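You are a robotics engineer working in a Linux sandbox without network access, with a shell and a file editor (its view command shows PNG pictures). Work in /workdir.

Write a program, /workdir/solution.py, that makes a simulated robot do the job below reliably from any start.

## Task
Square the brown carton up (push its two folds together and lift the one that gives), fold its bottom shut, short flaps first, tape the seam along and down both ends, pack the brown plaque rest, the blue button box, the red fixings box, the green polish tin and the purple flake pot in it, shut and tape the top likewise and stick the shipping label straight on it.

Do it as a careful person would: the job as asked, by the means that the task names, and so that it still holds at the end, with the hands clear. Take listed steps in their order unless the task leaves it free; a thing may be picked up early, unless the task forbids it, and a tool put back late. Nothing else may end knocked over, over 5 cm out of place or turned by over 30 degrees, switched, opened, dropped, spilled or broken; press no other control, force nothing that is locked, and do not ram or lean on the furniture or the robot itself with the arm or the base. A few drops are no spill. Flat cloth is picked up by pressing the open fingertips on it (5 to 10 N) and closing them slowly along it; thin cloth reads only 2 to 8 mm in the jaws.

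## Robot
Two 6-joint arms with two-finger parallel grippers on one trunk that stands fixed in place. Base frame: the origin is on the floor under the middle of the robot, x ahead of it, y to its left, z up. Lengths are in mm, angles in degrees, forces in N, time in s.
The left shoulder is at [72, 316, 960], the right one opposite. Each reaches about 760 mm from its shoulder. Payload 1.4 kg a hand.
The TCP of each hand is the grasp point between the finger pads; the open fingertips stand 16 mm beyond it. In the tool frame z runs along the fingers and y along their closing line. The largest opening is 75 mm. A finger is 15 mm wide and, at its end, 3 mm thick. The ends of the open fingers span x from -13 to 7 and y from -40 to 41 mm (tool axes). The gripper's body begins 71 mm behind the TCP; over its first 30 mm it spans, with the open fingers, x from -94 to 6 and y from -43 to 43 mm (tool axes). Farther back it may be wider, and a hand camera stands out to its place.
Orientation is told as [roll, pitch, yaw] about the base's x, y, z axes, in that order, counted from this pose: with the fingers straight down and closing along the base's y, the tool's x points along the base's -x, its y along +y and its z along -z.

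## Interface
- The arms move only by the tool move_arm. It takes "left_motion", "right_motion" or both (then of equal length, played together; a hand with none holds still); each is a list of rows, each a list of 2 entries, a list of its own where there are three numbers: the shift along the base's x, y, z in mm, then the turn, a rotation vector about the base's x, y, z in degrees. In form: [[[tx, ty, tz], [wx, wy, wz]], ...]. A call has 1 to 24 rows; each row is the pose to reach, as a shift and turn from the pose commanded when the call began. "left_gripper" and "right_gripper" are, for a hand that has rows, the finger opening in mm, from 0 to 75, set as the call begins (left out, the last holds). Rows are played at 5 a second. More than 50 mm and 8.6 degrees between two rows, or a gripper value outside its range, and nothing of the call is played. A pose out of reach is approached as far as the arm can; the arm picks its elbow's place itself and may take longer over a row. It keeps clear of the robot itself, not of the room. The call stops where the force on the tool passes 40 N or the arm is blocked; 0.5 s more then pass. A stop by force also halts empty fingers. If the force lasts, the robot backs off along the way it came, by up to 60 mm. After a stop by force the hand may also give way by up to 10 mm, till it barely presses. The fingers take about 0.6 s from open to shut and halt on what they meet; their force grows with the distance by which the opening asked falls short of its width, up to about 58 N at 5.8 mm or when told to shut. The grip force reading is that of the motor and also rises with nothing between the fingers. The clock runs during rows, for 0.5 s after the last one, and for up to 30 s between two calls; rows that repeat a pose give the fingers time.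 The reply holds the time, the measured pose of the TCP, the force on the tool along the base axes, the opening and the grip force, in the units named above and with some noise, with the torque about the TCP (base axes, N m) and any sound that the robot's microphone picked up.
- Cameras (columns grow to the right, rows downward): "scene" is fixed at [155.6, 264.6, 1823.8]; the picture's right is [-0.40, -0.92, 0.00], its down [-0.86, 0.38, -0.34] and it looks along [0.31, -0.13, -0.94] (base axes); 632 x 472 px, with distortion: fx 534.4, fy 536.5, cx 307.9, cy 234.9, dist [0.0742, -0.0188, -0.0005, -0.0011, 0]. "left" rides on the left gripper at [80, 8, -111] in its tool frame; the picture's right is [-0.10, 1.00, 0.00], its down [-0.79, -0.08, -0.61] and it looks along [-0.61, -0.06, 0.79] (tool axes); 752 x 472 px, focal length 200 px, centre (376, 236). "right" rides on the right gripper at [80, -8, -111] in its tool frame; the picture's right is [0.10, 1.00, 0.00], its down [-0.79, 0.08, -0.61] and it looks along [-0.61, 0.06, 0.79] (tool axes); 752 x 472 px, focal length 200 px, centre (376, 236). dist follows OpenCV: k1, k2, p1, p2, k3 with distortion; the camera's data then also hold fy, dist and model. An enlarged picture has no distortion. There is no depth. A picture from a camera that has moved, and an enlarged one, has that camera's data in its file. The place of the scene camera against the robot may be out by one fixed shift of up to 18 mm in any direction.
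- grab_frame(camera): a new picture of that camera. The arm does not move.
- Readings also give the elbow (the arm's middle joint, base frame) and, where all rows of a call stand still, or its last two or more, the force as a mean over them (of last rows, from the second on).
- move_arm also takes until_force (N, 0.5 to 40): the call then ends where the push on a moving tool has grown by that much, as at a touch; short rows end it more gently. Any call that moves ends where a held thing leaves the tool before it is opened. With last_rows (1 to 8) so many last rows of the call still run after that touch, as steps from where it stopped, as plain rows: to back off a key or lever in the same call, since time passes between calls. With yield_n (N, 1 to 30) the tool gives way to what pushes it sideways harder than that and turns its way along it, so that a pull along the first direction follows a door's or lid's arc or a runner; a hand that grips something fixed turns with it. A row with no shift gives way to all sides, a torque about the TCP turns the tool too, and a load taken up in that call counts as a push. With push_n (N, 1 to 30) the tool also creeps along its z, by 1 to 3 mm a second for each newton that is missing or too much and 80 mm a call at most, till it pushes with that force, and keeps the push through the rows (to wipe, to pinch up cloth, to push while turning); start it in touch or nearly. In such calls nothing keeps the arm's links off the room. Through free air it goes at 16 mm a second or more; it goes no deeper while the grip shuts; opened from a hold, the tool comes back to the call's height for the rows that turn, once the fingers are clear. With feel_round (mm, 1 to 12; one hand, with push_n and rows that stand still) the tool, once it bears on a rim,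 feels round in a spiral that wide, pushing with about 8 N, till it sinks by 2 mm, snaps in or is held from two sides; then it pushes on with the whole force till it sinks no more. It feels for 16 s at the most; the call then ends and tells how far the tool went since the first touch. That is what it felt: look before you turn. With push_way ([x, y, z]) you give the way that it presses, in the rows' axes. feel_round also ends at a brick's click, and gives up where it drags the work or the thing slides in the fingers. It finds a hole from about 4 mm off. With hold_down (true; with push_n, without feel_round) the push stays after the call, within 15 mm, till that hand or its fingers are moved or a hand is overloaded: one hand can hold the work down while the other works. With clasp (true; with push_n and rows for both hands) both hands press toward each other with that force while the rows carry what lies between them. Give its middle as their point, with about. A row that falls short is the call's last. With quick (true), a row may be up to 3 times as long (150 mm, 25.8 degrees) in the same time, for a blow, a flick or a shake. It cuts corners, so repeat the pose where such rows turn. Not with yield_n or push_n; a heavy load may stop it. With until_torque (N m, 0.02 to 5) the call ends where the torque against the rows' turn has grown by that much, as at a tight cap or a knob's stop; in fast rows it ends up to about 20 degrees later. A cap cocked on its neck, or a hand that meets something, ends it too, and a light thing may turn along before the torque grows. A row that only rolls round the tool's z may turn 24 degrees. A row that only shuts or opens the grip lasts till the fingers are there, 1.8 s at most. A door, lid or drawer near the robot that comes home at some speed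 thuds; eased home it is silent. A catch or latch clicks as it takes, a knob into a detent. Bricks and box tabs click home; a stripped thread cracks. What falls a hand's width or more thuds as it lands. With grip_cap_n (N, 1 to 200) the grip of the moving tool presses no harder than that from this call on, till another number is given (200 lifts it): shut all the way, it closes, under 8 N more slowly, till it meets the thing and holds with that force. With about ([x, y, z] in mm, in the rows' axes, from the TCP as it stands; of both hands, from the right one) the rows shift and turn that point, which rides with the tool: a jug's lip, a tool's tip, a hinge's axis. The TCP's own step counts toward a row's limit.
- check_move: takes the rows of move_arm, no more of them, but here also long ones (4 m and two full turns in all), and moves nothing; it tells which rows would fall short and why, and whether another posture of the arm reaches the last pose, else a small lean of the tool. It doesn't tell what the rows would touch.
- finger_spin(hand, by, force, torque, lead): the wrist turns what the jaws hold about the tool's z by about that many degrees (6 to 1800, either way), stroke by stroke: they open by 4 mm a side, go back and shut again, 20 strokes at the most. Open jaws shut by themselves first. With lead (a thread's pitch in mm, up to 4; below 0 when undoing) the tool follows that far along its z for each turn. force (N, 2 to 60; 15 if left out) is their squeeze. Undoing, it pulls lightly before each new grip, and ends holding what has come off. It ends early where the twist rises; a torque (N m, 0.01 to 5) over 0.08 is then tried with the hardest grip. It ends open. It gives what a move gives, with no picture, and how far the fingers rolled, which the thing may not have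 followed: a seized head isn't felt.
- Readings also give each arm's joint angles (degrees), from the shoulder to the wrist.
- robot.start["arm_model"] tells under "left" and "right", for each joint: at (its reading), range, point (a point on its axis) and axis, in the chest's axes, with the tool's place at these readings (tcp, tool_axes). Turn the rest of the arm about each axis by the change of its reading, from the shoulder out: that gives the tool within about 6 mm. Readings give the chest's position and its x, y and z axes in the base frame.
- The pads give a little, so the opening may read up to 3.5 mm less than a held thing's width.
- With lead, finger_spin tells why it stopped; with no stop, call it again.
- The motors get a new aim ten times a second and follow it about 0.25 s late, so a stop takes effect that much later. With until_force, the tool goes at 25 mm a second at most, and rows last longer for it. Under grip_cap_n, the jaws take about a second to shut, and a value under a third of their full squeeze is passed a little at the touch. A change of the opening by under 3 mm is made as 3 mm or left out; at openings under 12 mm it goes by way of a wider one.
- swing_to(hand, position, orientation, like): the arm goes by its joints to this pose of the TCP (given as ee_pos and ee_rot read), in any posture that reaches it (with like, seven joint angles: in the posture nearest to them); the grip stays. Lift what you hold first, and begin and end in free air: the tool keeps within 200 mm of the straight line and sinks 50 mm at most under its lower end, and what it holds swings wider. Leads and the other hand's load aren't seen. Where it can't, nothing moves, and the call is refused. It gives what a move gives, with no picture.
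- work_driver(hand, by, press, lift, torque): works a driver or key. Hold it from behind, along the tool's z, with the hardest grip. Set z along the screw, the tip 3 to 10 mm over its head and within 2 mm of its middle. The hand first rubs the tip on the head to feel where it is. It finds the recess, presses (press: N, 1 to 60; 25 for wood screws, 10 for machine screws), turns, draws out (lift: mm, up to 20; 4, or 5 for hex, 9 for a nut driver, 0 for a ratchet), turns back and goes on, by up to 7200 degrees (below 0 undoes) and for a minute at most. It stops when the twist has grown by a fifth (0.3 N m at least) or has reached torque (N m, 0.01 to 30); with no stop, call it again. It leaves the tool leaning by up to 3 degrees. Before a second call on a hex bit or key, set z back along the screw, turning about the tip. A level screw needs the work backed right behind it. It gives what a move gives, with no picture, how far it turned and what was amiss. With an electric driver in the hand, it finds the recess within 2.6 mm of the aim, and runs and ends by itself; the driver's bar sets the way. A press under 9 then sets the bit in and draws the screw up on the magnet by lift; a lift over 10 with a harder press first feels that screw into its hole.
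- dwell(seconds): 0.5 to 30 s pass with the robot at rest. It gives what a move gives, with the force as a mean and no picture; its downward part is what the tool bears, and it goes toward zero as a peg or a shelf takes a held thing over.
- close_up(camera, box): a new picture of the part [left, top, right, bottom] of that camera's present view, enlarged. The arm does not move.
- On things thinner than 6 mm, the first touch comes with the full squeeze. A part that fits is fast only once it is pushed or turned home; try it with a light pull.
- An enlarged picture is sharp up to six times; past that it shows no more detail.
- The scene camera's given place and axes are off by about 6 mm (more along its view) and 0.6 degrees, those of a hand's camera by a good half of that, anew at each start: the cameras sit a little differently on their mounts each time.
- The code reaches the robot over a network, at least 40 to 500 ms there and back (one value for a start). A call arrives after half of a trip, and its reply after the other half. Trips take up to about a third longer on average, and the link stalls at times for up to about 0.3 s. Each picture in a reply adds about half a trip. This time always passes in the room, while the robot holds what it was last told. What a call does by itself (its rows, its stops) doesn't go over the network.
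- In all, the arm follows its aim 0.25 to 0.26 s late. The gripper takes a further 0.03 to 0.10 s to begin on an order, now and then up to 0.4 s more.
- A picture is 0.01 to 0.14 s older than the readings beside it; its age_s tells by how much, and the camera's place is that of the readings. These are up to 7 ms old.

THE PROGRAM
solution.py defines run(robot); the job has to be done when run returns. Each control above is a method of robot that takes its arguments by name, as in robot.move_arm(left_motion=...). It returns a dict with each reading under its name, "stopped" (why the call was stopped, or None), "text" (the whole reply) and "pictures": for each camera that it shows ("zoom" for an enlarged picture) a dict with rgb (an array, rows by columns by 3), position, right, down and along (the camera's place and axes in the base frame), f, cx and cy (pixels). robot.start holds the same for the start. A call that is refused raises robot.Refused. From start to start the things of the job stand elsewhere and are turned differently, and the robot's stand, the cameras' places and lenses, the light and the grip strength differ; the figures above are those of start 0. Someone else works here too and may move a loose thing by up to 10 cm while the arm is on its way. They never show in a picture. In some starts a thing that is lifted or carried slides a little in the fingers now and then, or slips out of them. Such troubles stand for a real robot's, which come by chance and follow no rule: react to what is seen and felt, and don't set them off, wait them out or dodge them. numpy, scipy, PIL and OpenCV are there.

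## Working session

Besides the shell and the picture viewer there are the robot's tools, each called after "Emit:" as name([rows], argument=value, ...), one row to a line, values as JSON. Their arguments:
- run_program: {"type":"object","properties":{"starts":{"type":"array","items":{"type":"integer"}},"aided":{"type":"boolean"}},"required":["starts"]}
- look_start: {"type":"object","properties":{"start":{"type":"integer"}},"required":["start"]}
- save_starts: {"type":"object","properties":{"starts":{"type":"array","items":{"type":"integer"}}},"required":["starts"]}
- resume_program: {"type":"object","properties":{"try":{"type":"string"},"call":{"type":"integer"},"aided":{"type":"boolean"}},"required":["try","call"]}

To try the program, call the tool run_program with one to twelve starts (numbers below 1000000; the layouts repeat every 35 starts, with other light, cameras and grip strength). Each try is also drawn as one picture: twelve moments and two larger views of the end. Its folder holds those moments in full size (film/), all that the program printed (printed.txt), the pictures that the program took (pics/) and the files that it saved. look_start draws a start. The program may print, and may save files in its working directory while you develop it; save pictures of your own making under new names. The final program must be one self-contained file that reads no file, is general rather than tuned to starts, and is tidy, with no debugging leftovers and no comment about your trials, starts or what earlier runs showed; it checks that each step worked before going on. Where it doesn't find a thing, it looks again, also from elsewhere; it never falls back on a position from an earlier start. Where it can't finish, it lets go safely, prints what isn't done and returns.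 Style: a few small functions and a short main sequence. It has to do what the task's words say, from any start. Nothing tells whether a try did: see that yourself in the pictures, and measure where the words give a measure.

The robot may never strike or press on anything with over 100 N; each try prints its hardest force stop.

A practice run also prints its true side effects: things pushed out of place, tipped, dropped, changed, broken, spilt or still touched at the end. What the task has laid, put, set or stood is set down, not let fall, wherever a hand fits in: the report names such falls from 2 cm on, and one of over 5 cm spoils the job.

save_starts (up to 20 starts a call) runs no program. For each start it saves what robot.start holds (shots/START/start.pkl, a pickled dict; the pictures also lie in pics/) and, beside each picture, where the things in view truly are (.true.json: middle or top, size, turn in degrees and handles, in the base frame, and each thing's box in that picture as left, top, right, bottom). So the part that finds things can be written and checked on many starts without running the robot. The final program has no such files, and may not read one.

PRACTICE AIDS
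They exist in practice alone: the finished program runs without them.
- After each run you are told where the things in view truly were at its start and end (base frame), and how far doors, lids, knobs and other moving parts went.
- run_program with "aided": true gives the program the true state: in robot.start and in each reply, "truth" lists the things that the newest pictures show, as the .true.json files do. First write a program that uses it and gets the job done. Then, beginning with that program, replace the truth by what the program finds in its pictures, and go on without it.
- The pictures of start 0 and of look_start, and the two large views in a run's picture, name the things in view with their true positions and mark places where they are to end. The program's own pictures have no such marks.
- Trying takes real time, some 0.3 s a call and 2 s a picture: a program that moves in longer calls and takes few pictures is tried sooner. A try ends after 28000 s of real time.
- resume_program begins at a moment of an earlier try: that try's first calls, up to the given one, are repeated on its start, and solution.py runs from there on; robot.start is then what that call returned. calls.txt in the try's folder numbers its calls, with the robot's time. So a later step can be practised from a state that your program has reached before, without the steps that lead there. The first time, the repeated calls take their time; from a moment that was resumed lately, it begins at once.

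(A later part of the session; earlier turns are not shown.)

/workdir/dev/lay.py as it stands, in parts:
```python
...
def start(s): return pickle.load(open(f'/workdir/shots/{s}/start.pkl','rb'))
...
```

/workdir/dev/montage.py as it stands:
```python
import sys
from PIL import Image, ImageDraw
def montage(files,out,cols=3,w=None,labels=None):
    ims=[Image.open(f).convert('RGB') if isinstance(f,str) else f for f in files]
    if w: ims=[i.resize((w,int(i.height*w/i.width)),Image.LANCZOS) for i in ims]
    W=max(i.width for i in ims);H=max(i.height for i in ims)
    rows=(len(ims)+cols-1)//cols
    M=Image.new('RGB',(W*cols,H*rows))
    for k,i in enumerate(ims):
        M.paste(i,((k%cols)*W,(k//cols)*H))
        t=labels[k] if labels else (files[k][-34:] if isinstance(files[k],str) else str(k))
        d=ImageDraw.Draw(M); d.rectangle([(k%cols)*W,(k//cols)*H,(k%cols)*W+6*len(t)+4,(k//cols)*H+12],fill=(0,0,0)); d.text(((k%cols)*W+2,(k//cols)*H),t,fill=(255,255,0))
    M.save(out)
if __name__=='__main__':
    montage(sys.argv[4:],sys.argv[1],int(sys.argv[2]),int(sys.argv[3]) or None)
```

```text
truly, parts that move: brown carton back bottom flap turns from 90 (shut) to 0 (open) degrees: 0 at the start, 0 to 90.3 on the way, 90 at the end; brown carton front bottom flap turns from 90 (shut) to 0 (open) degrees: 0 at the start, 0 to 90.3 on the way, 90 at the end; brown carton left bottom flap turns from 90 (shut) to 0 (open) degrees: 0 at the start, 0 to 145.8 on the way, 89.7 at the end; brown carton back wall turns from 90 (shut) to 0 (open) degrees: 178 at the start, 45 to 178 on the way, 90.2 at the end; brown carton left wall turns from 90 (shut) to 0 (open) degrees: 2 at the start, 2 to 118.8 on the way, 89.8 at the end; brown carton back top flap turns from 90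 (shut) to 0 (open) degrees: 0 at the start, -0.5 to 90.3 on the way, 90.2 at the end; brown carton front top flap turns from 90 (shut) to 0 (open) degrees: 0 at the start, -3 to 90.3 on the way, 90.3 at the end; brown carton left top flap turns from 90 (shut) to 0 (open) degrees: 0 at the start, -73.7 to 137.2 on the way, 90 at the end
Backing off: stopped in row 6 (left hand): the held thing left the tool; the commanded pose is now the measured one
Backing off: stopped in row 9 (left hand): the held thing left the tool; the commanded pose is now the measured one
The carton is packed, taped and labelled.

start 222: the program ran to its end; ended at 899 s after 384 calls; force stops 0; side effects: none; picture: runs/109_start222/film.png
truly, at the start (base frame, mm): brown carton middle [427.0, 25.0, 742.0], turned -90.0 degrees; brown plaque rest middle [504.0, 271.0, 767.0], turned 131.0 degrees; brown carton inside top [382.0, 25.0, 828.0], turned -90.0 degrees; blue button box middle [715.0, 393.0, 769.0], turned 131.0 degrees; red fixings box middle [595.0, 402.0, 770.0], turned 131.0 degrees; green polish tin middle [587.0, 289.0, 766.0], turned 131.0 degrees; purple flake pot middle [661.0, 321.0, 774.0], turned 131.0 degrees; shipping label middle [407.0, -517.0, 830.0], turned -90.0 degrees; brown carton back bottom flap middle [333.0, -145.0, 752.0], turned to 0.0 degrees (shut 90.0, open 0.0); brown carton front bottom flap middle [333.0, 25.0, 742.0], turned to 0.0 degrees (shut 90.0, open 0.0); brown carton right bottom flap middle [337.0, -180.0, 745.0], turned to -0.0 degrees (shut 90.0, open 0.0); brown carton left bottom flap middle [337.0, 60.0, 749.0], turned to 0.0 degrees (shut 90.0, open 0.0); brown carton back wall middle [427.0, -145.0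, 752.0], turned to 178.0 degrees (shut 90.0, open 0.0); brown carton left wall middle [427.0, 60.0, 749.0], turned to 2.0 degrees (shut 90.0, open 0.0); brown carton right wall middle [427.0, -180.0, 745.0], turned to 2.0 degrees (shut 90.0, open 0.0); order board middle [609.0, 348.0, 747.0], turned 131.0 degrees
truly, at the end (base frame, mm): brown carton middle [462.0, -138.0, 792.0], turned -170.0 degrees; brown plaque rest middle [484.0, -83.0, 759.0], turned 9.0 degrees; brown carton inside top [448.0, -53.0, 748.0], turned -170.0 degrees; blue button box middle [509.0, -15.0, 761.0], turned 10.0 degrees; green polish tin middle [365.0, -43.0, 758.0], turned -38.0 degrees; purple flake pot middle [430.0, -33.0, 762.0], turned -38.0 degrees; shipping label middle [453.0, -89.0, 845.0], turned -79.0 degrees; red tape gun middle [444.0, -364.0, 784.0], turned -3.0 degrees; brown carton right top flap middle [370.0, -66.0, 839.0], turned to 90.0 degrees (shut 90.0, open 0.0); brown carton front top flap middle [455.0, -96.0, 843.0], turned to 90.2 degrees (shut 90.0, open 0.0); brown carton back top flap middle [441.0, -10.0, 843.0], turned to 90.2 degrees (shut 90.0, open 0.0); brown carton right wall middle [328.0, -73.0, 792.0], turned to 89.9 degrees (shut 90.0, open 0.0); brown carton back wall middle [433.0, 33.0, 792.0], turned to 90.1 degrees (shut 90.0, open 0.0); label feeder middle [433.0, -517.0, 792.0], turned -90.0 degrees; packing board middle [452.0, -445.0, 747.0], turned -90.0 degrees; brown carton left top flap middle [525.0, -40.0, 839.0], turned to 90.0 degrees (shut 90.0, open 0.0)
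truly, parts that move: brown carton back bottom flap turns from 90 (shut) to 0 (open) degrees: 0 at the start, 0 to 90.3 on the way, 90 at the end; brown carton front bottom flap turns from 90 (shut) to 0 (open) degrees: 0 at the start, 0 to 90.3 on the way, 90 at the end; brown carton right bottom flap turns from 90 (shut) to 0 (open) degrees: -0 at the start, -0 to 146.1 on the way, 89.7 at the end; brown carton left bottom flap turns from 90 (shut) to 0 (open) degrees: 0 at the start, 0 to 144.5 on the way, 89.7 at the end; brown carton back wall turns from 90 (shut) to 0 (open) degrees: 178 at the start, 45 to 178 on the way, 90.1 at the end; brown carton left wall turns from 90 (shut) to 0 (open) degrees: 2 at the start, 2 to 121.2 on the way, 89.9 at the end; brown carton right wall turns from 90 (shut) to 0 (open) degrees: 2 at the start, 2 to 135 on the way, 89.9 at the end; brown carton right top flap turns from 90 (shut) to 0 (open) degrees: -0 at the start, -78.9 to 135.2 on the way, 90 at the end
The carton is packed, taped and labelled.

start 223: the program ran to its end; ended at 1139 s after 439 calls; force stops 0; side effects: none; picture: runs/109_start223/film.png
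truly, at the start (base frame, mm): brown carton middle [386.0, 9.0, 742.0], turned -91.0 degrees; brown plaque rest middle [408.0, 269.0, 767.0], turned 93.0 degrees; brown carton inside top [341.0, 10.0, 828.0], turned -91.0 degrees; blue button box middle [650.0, 236.0, 769.0], turned 93.0 degrees; red fixings box middle [561.0, 317.0, 770.0], turned 93.0 degrees; green polish tin middle [485.0, 233.0, 766.0], turned 93.0 degrees; purple flake pot middle [563.0, 212.0, 774.0], turned 93.0 degrees; shipping label middle [406.0, -495.0, 830.0], turned -89.0 degrees; label feeder middle [432.0, -495.0, 792.0], turned -89.0 degrees; packing board middle [450.0, -423.0, 747.0], turned -89.0 degrees; red tape gun middle [448.0, -337.0, 784.0], turned 1.0 degrees; brown carton right bottom flap middle [291.0, -193.0, 745.0], turned to -0.0 degrees (shut 90.0, open 0.0); brown carton back bottom flap middle [288.0, -158.0, 752.0], turned to 0.0 degrees (shut 90.0, open 0.0); brown carton back wall middle [382.0, -160.0, 752.0], turned to 178.0 degrees (shut 90.0, open 0.0); brown carton back top flap middle [476.0, -162.0, 752.0], turned to 0.0 degrees (shut 90.0, open 0.0); order board middle [539.0, 265.0, 747.0], turned 93.0 degrees
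truly, at the end (base frame, mm): brown carton middle [468.0, -136.0, 792.0], turned -171.0 degrees; brown plaque rest middle [492.0, -82.0, 759.0], turned -172.0 degrees; brown carton inside top [454.0, -50.0, 748.0], turned -171.0 degrees; blue button box middle [506.0, -16.0, 761.0], turned -173.0 degrees; red fixings box middle [384.0, -97.0, 762.0], turned 8.0 degrees; green polish tin middle [371.0, -38.0, 758.0], turned -72.0 degrees; purple flake pot middle [427.0, -34.0, 765.0], turned -75.0 degrees; shipping label middle [459.0, -90.0, 845.0], turned -81.0 degrees; red tape gun middle [467.0, -339.0, 784.0], turned -3.0 degrees; brown carton back top flap middle [447.0, -7.0, 843.0], turned to 90.1 degrees (shut 90.0, open 0.0); label feeder middle [432.0, -495.0, 792.0], turned -89.0 degrees; brown carton front top flap middle [461.0, -93.0, 843.0], turned to 90.2 degrees (shut 90.0, open 0.0); brown carton right top flap middle [376.0, -62.0, 839.0], turned to 90.0 degrees (shut 90.0, open 0.0); brown carton back wall middle [440.0, 36.0, 792.0], turned to 90.2 degrees (shut 90.0, open 0.0); packing board middle [451.0, -423.0, 747.0], turned -89.0 degrees; brown carton right wall middle [334.0, -69.0, 792.0], turned to 89.8 degrees (shut 90.0, open 0.0)
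truly, parts that move: brown carton right bottom flap turns from 90 (shut) to 0 (open) degrees: -0 at the start, -0 to 143.5 on the way, 89.7 at the end; brown carton back bottom flap turns from 90 (shut) to 0 (open) degrees: 0 at the start, 0 to 90.3 on the way, 90 at the end; brown carton back wall turns from 90 (shut) to 0 (open) degrees: 178 at the start, 45 to 178 on the way, 90.2 at the end; brown carton back top flap turns from 90 (shut) to 0 (open) degrees: 0 at the start, 0 to 90.3 on the way, 90.1 at the end; brown carton right top flap turns from 90 (shut) to 0 (open) degrees: -0 at the start, -70.2 to 135.2 on the way, 90 at the end; brown carton left wall turns from 90 (shut) to 0 (open) degrees: 2 at the start, 2 to 135 on the way, 89.8 at the end; brown carton left top flap turns from 90 (shut) to 0 (open) degrees: 0 at the start, -71.9 to 137.2 on the way, 90 at the end; brown carton right wall turns from 90 (shut) to 0 (open) degrees: 2 at the start, 2 to 135 on the way, 89.8 at the end
The carton is packed, taped and labelled.
```

```bash
cd /workdir/dev; cp ../solution.py solution_109.py; cp -r src src_bak_109; cmp ../solution.py ../runs/109_start223/solution.py && echo same; python - <<'E'
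import glob,re
from PIL import Image
from montage import montage
R=sorted(glob.glob('/workdir/runs/109_start*'))
C={'move_arm':'m','close_up':'c','grab_frame':'g','swing_to':'s','dwell':'d'}
ims,labs=[],[]
for r in R:
    s=''.join(C.get(l.split()[-1],'?') for l in open(r+'/calls.txt') if l.strip())
    P=sorted(glob.glob(r+'/pics/*.png'))[3:]
    at=[i for i,c in enumerate(s) if c in 'cg']; assert len(at)==len(P)
    D=[i for i,c in enumerate(s) if c=='d']
    if r[-3:] in('220','223'): print(r[-3:],s)
    packed=[m.start()+1 for m in re.finditer('mcmccc',s)][-1]
    bottom=[m.end()-1 for m in re.finditer('mcccc',s) if m.start()<packed][-1]
    for i,t in ((bottom,'bottom'),(packed,'packed'),(at[-1],'end')):
        ims.append(Image.open(P[at.index(i)]).convert('RGB')); labs.append(r[-3:]+' '+t)
montage(ims,'/workdir/view/m1.png',6,320,labs)
E
```

```text
same
220 mssggmggmggmggmggmggmmggmggmggmggmgggcccmcccmmmmmcccmmmmmmmcccmmmmmdmmcccmmmmmmmmmcccmmdmmcccmmmmcccmmmmcccmmmmdmmccmcmcmmgmgmgmmmmmmmmmmmmmmmmmmccccmmmmcccmmmmcccmmmmcccmmmmmmmmmcccmmmmmmmmmcccmmmmcccmmmmcccmcmcmmmmmmmmmcmcccmcmcmmmmmmmmmcmcccmcmcmmmmmmmmmcmcccmcmcmmcmcmcmcmmcmcmcmcmmcmcmcmmmmmmmmmmcmcccmcmcmmmmmmcmcmcmsscccmcmcmcmmcmcmcmmmmmmmmmcmcccmmdmmcccmmmmmsscccmmmmcccmmmmmdmmccmcmcmmgmgmgmmmmmmmmmmmmmmmmmmccccmmcmmmmmmcccmmmmmmmmmmmmccc
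223 mssggmggmggmggmggmggmmggmggmggmggmgggcccmcccmmmmmcccmmmmmmmcccmmmmmdmmcccmmmmmmmmmcccmmdmmcccmmmmcccmmmmcccmmmmdmmccmcmcmmgmgmgmmmmmmmmmmmmmmmmmmccccmmmmcccmmmmcccmmmmmmmmmcccmmmmmmmmmcccmmmmcccmmmmcccmcmcmmmmmmmmmcmcccmcmcmmmmmmmmmcmcccmcmcmmmmmmmmmcmcccmcmcmmmmmmmmmcmcccmcmmmmcmcmcmmmmmmmmmcmcccmmdmmcccmmmmcccmmmmcccmmmmmdmmccmcmcmmgmgmgmmmmmmmmmmmmmmmmmmcccmmmmcccmmmmdmmccmcmcmmgmgmgmmmmmmmmmmmmmmmmmmccccmmcmmmmmmcccmmmmmmmmmmmmmccc
```

View /workdir/view/m1.png

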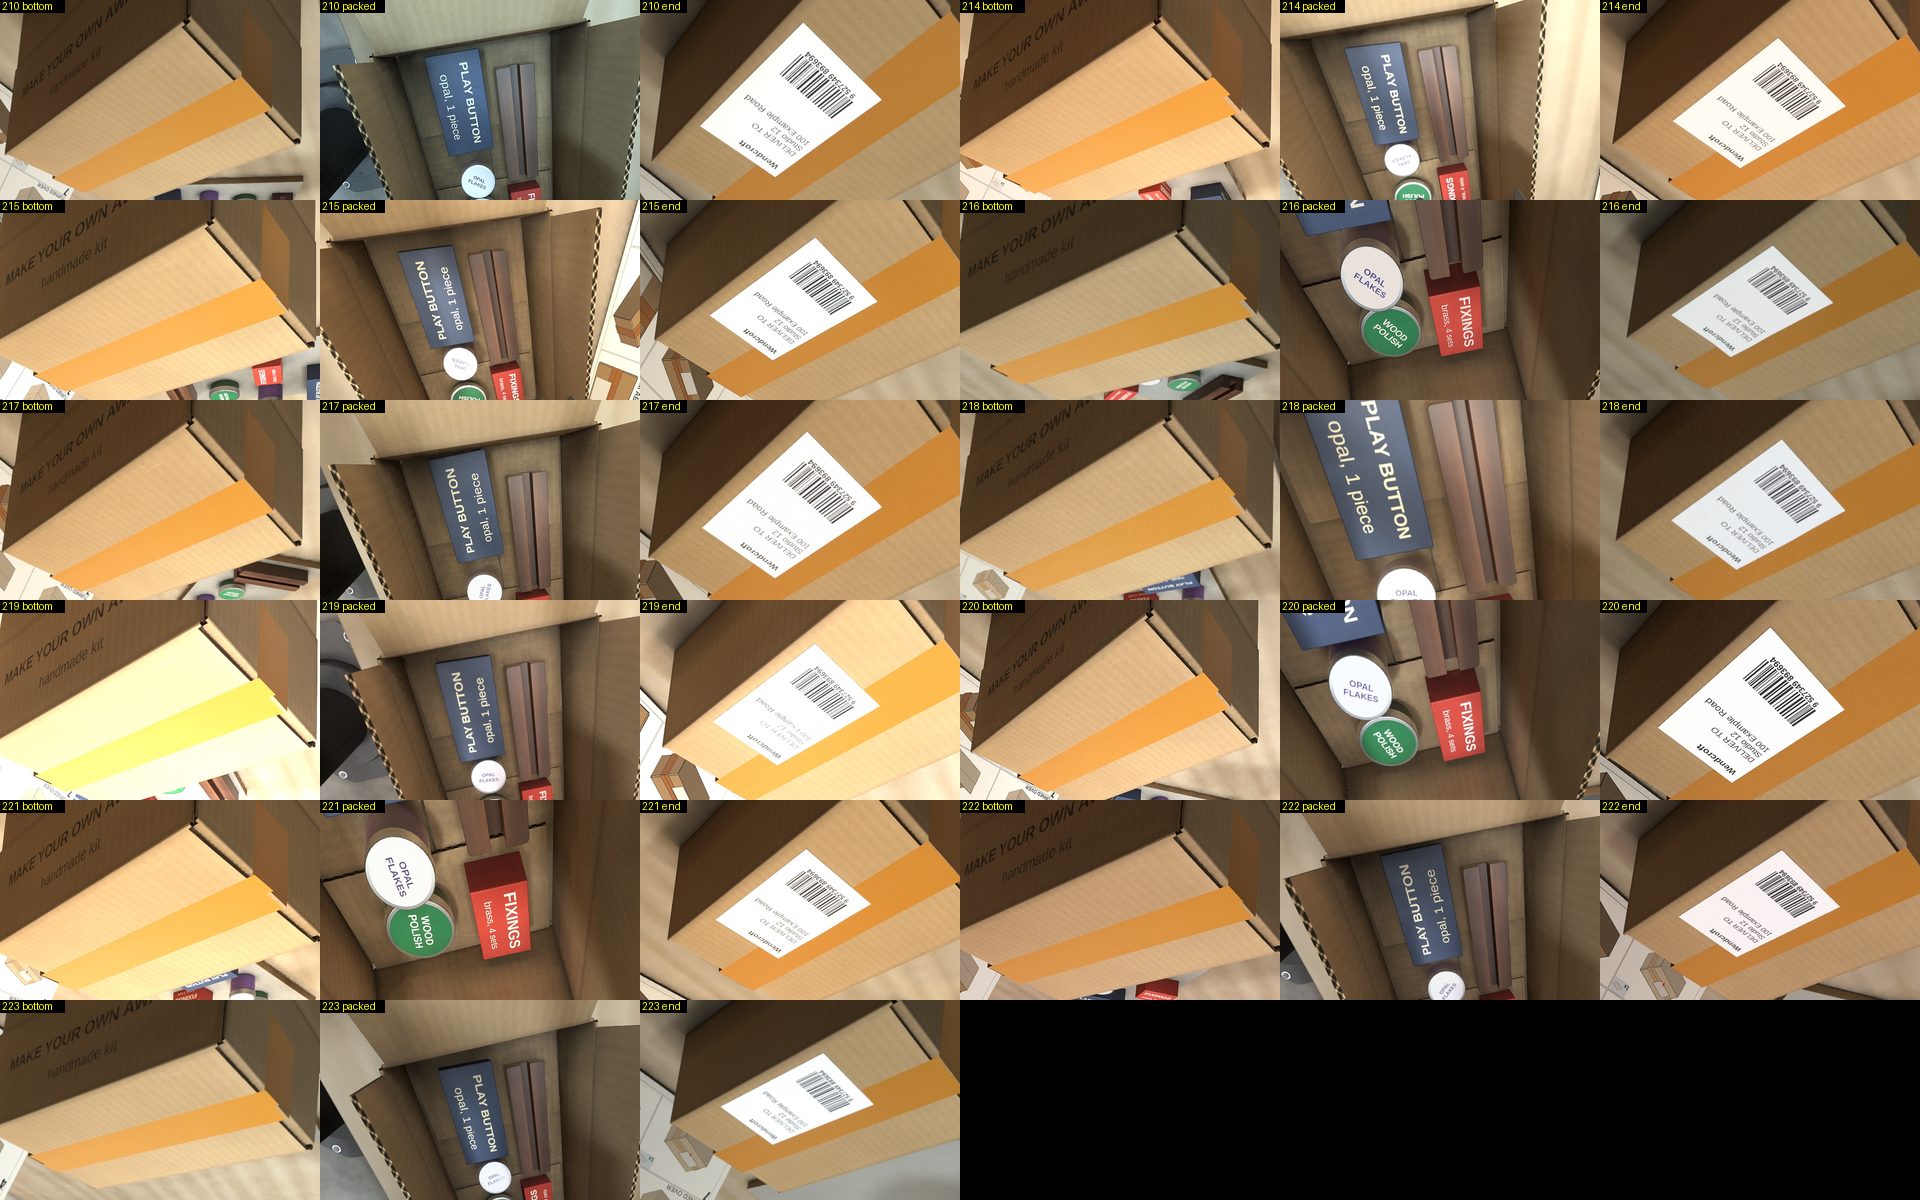

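```bash
cd /workdir/dev; python - <<'E'
import glob
from PIL import Image
from montage import montage
R=sorted(glob.glob('/workdir/runs/109_start*'))
montage([Image.open(sorted(glob.glob(r+'/film/*.png'))[-1]).convert('RGB') for r in R],'/workdir/view/m1.png',4,480,[r[-3:] for r in R])
E
cd ..; head -24 solution.py; grep -n "#" solution.py | grep -v "\-\-\-\-"; grep -n "print(\|open(\|pickle\|truth" solution.py; wc -l solution.py
```

```text
"""Erects, tapes, packs and labels a carton with two light arms.

Units are mm, degrees and N. Places are in the base frame, with heights counted from the table top.
"""
from collections import namedtuple
from contextlib import contextmanager, suppress
from functools import cached_property

import cv2
import numpy as np
from scipy.optimize import least_squares
from scipy.sparse import coo_matrix
from scipy.sparse.csgraph import connected_components
from scipy.spatial.transform import Rotation

X, Y, Z = np.eye(3)
ZERO = np.zeros(3)
SIDE = {"left": 1, "right": -1}
CAMERAS = ("scene", *SIDE)
DOWN = np.diag([-1.0, 1.0, -1.0])
TIP, TIP_EDGE = 16 * Z, 16 * Z + 7 * X
MOST_ROWS = 24


391:            # What has slid down in the fingers lands early, so after a stop the next go ends higher.
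753:    # Edges that coincide in the picture count once.
765:# `score` tells how well edges and colours match. `merit` ranks one shape against another: for shapes without
766:# colours it is the length of edges found less that of edges missed.
1030:    # A low hold leaves the last degrees to the table, so that the hands stay above what lies beside the carton.
1289:    # The roller trails its aim, and the strip snaps at the corner unless it is pressed on almost to the edge.
1342:    # With all its flaps open the carton shears easily, so it is slid only if it has to be.
1357:# Each thing's place in the carton, with the tilt and lean at which the hand fits in there.
1466:    # Taken at another tilt, the thing lands on one end and swivels flat in the fingers.
419:            print(f"Backing off: {stop}")
1608:        print("The carton is packed, taped and labelled.")
1610:        print(f"Giving up: {failure}. Not done: {', '.join(name for name, _ in to_do)}.")
1611 solution.py
grep: warning: stray \ before -
grep: warning: stray \ before -
grep: warning: stray \ before -
```

View /workdir/view/m1.png

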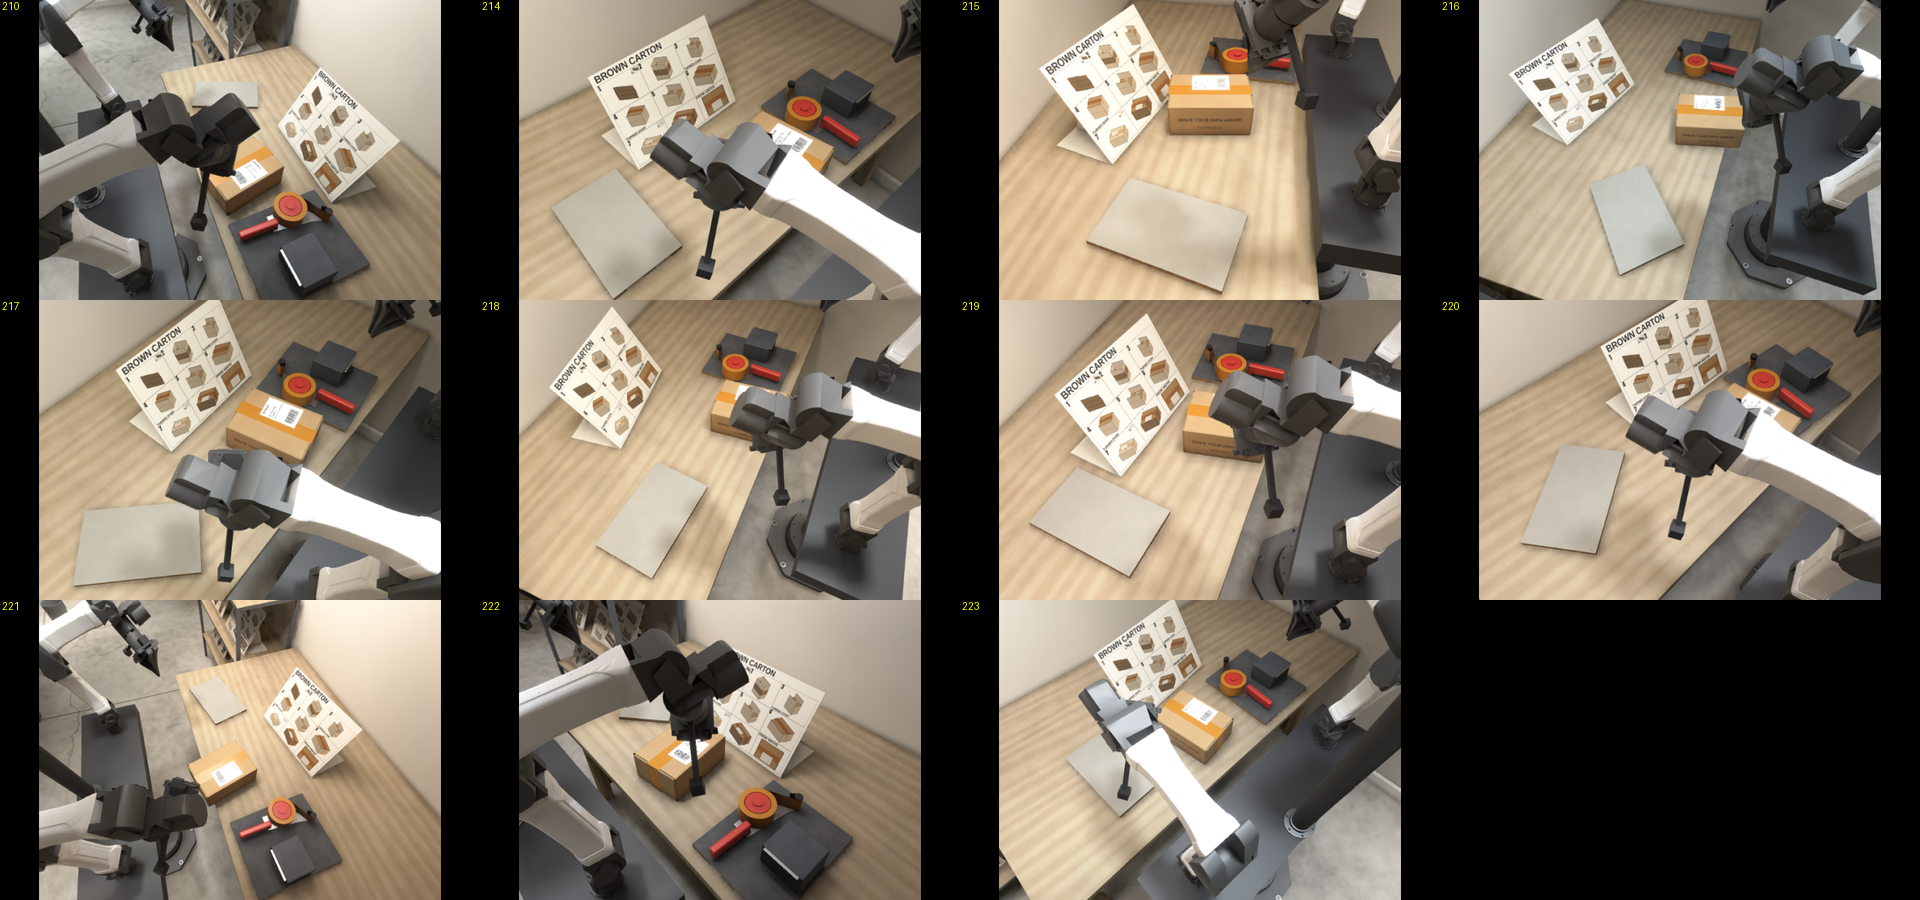

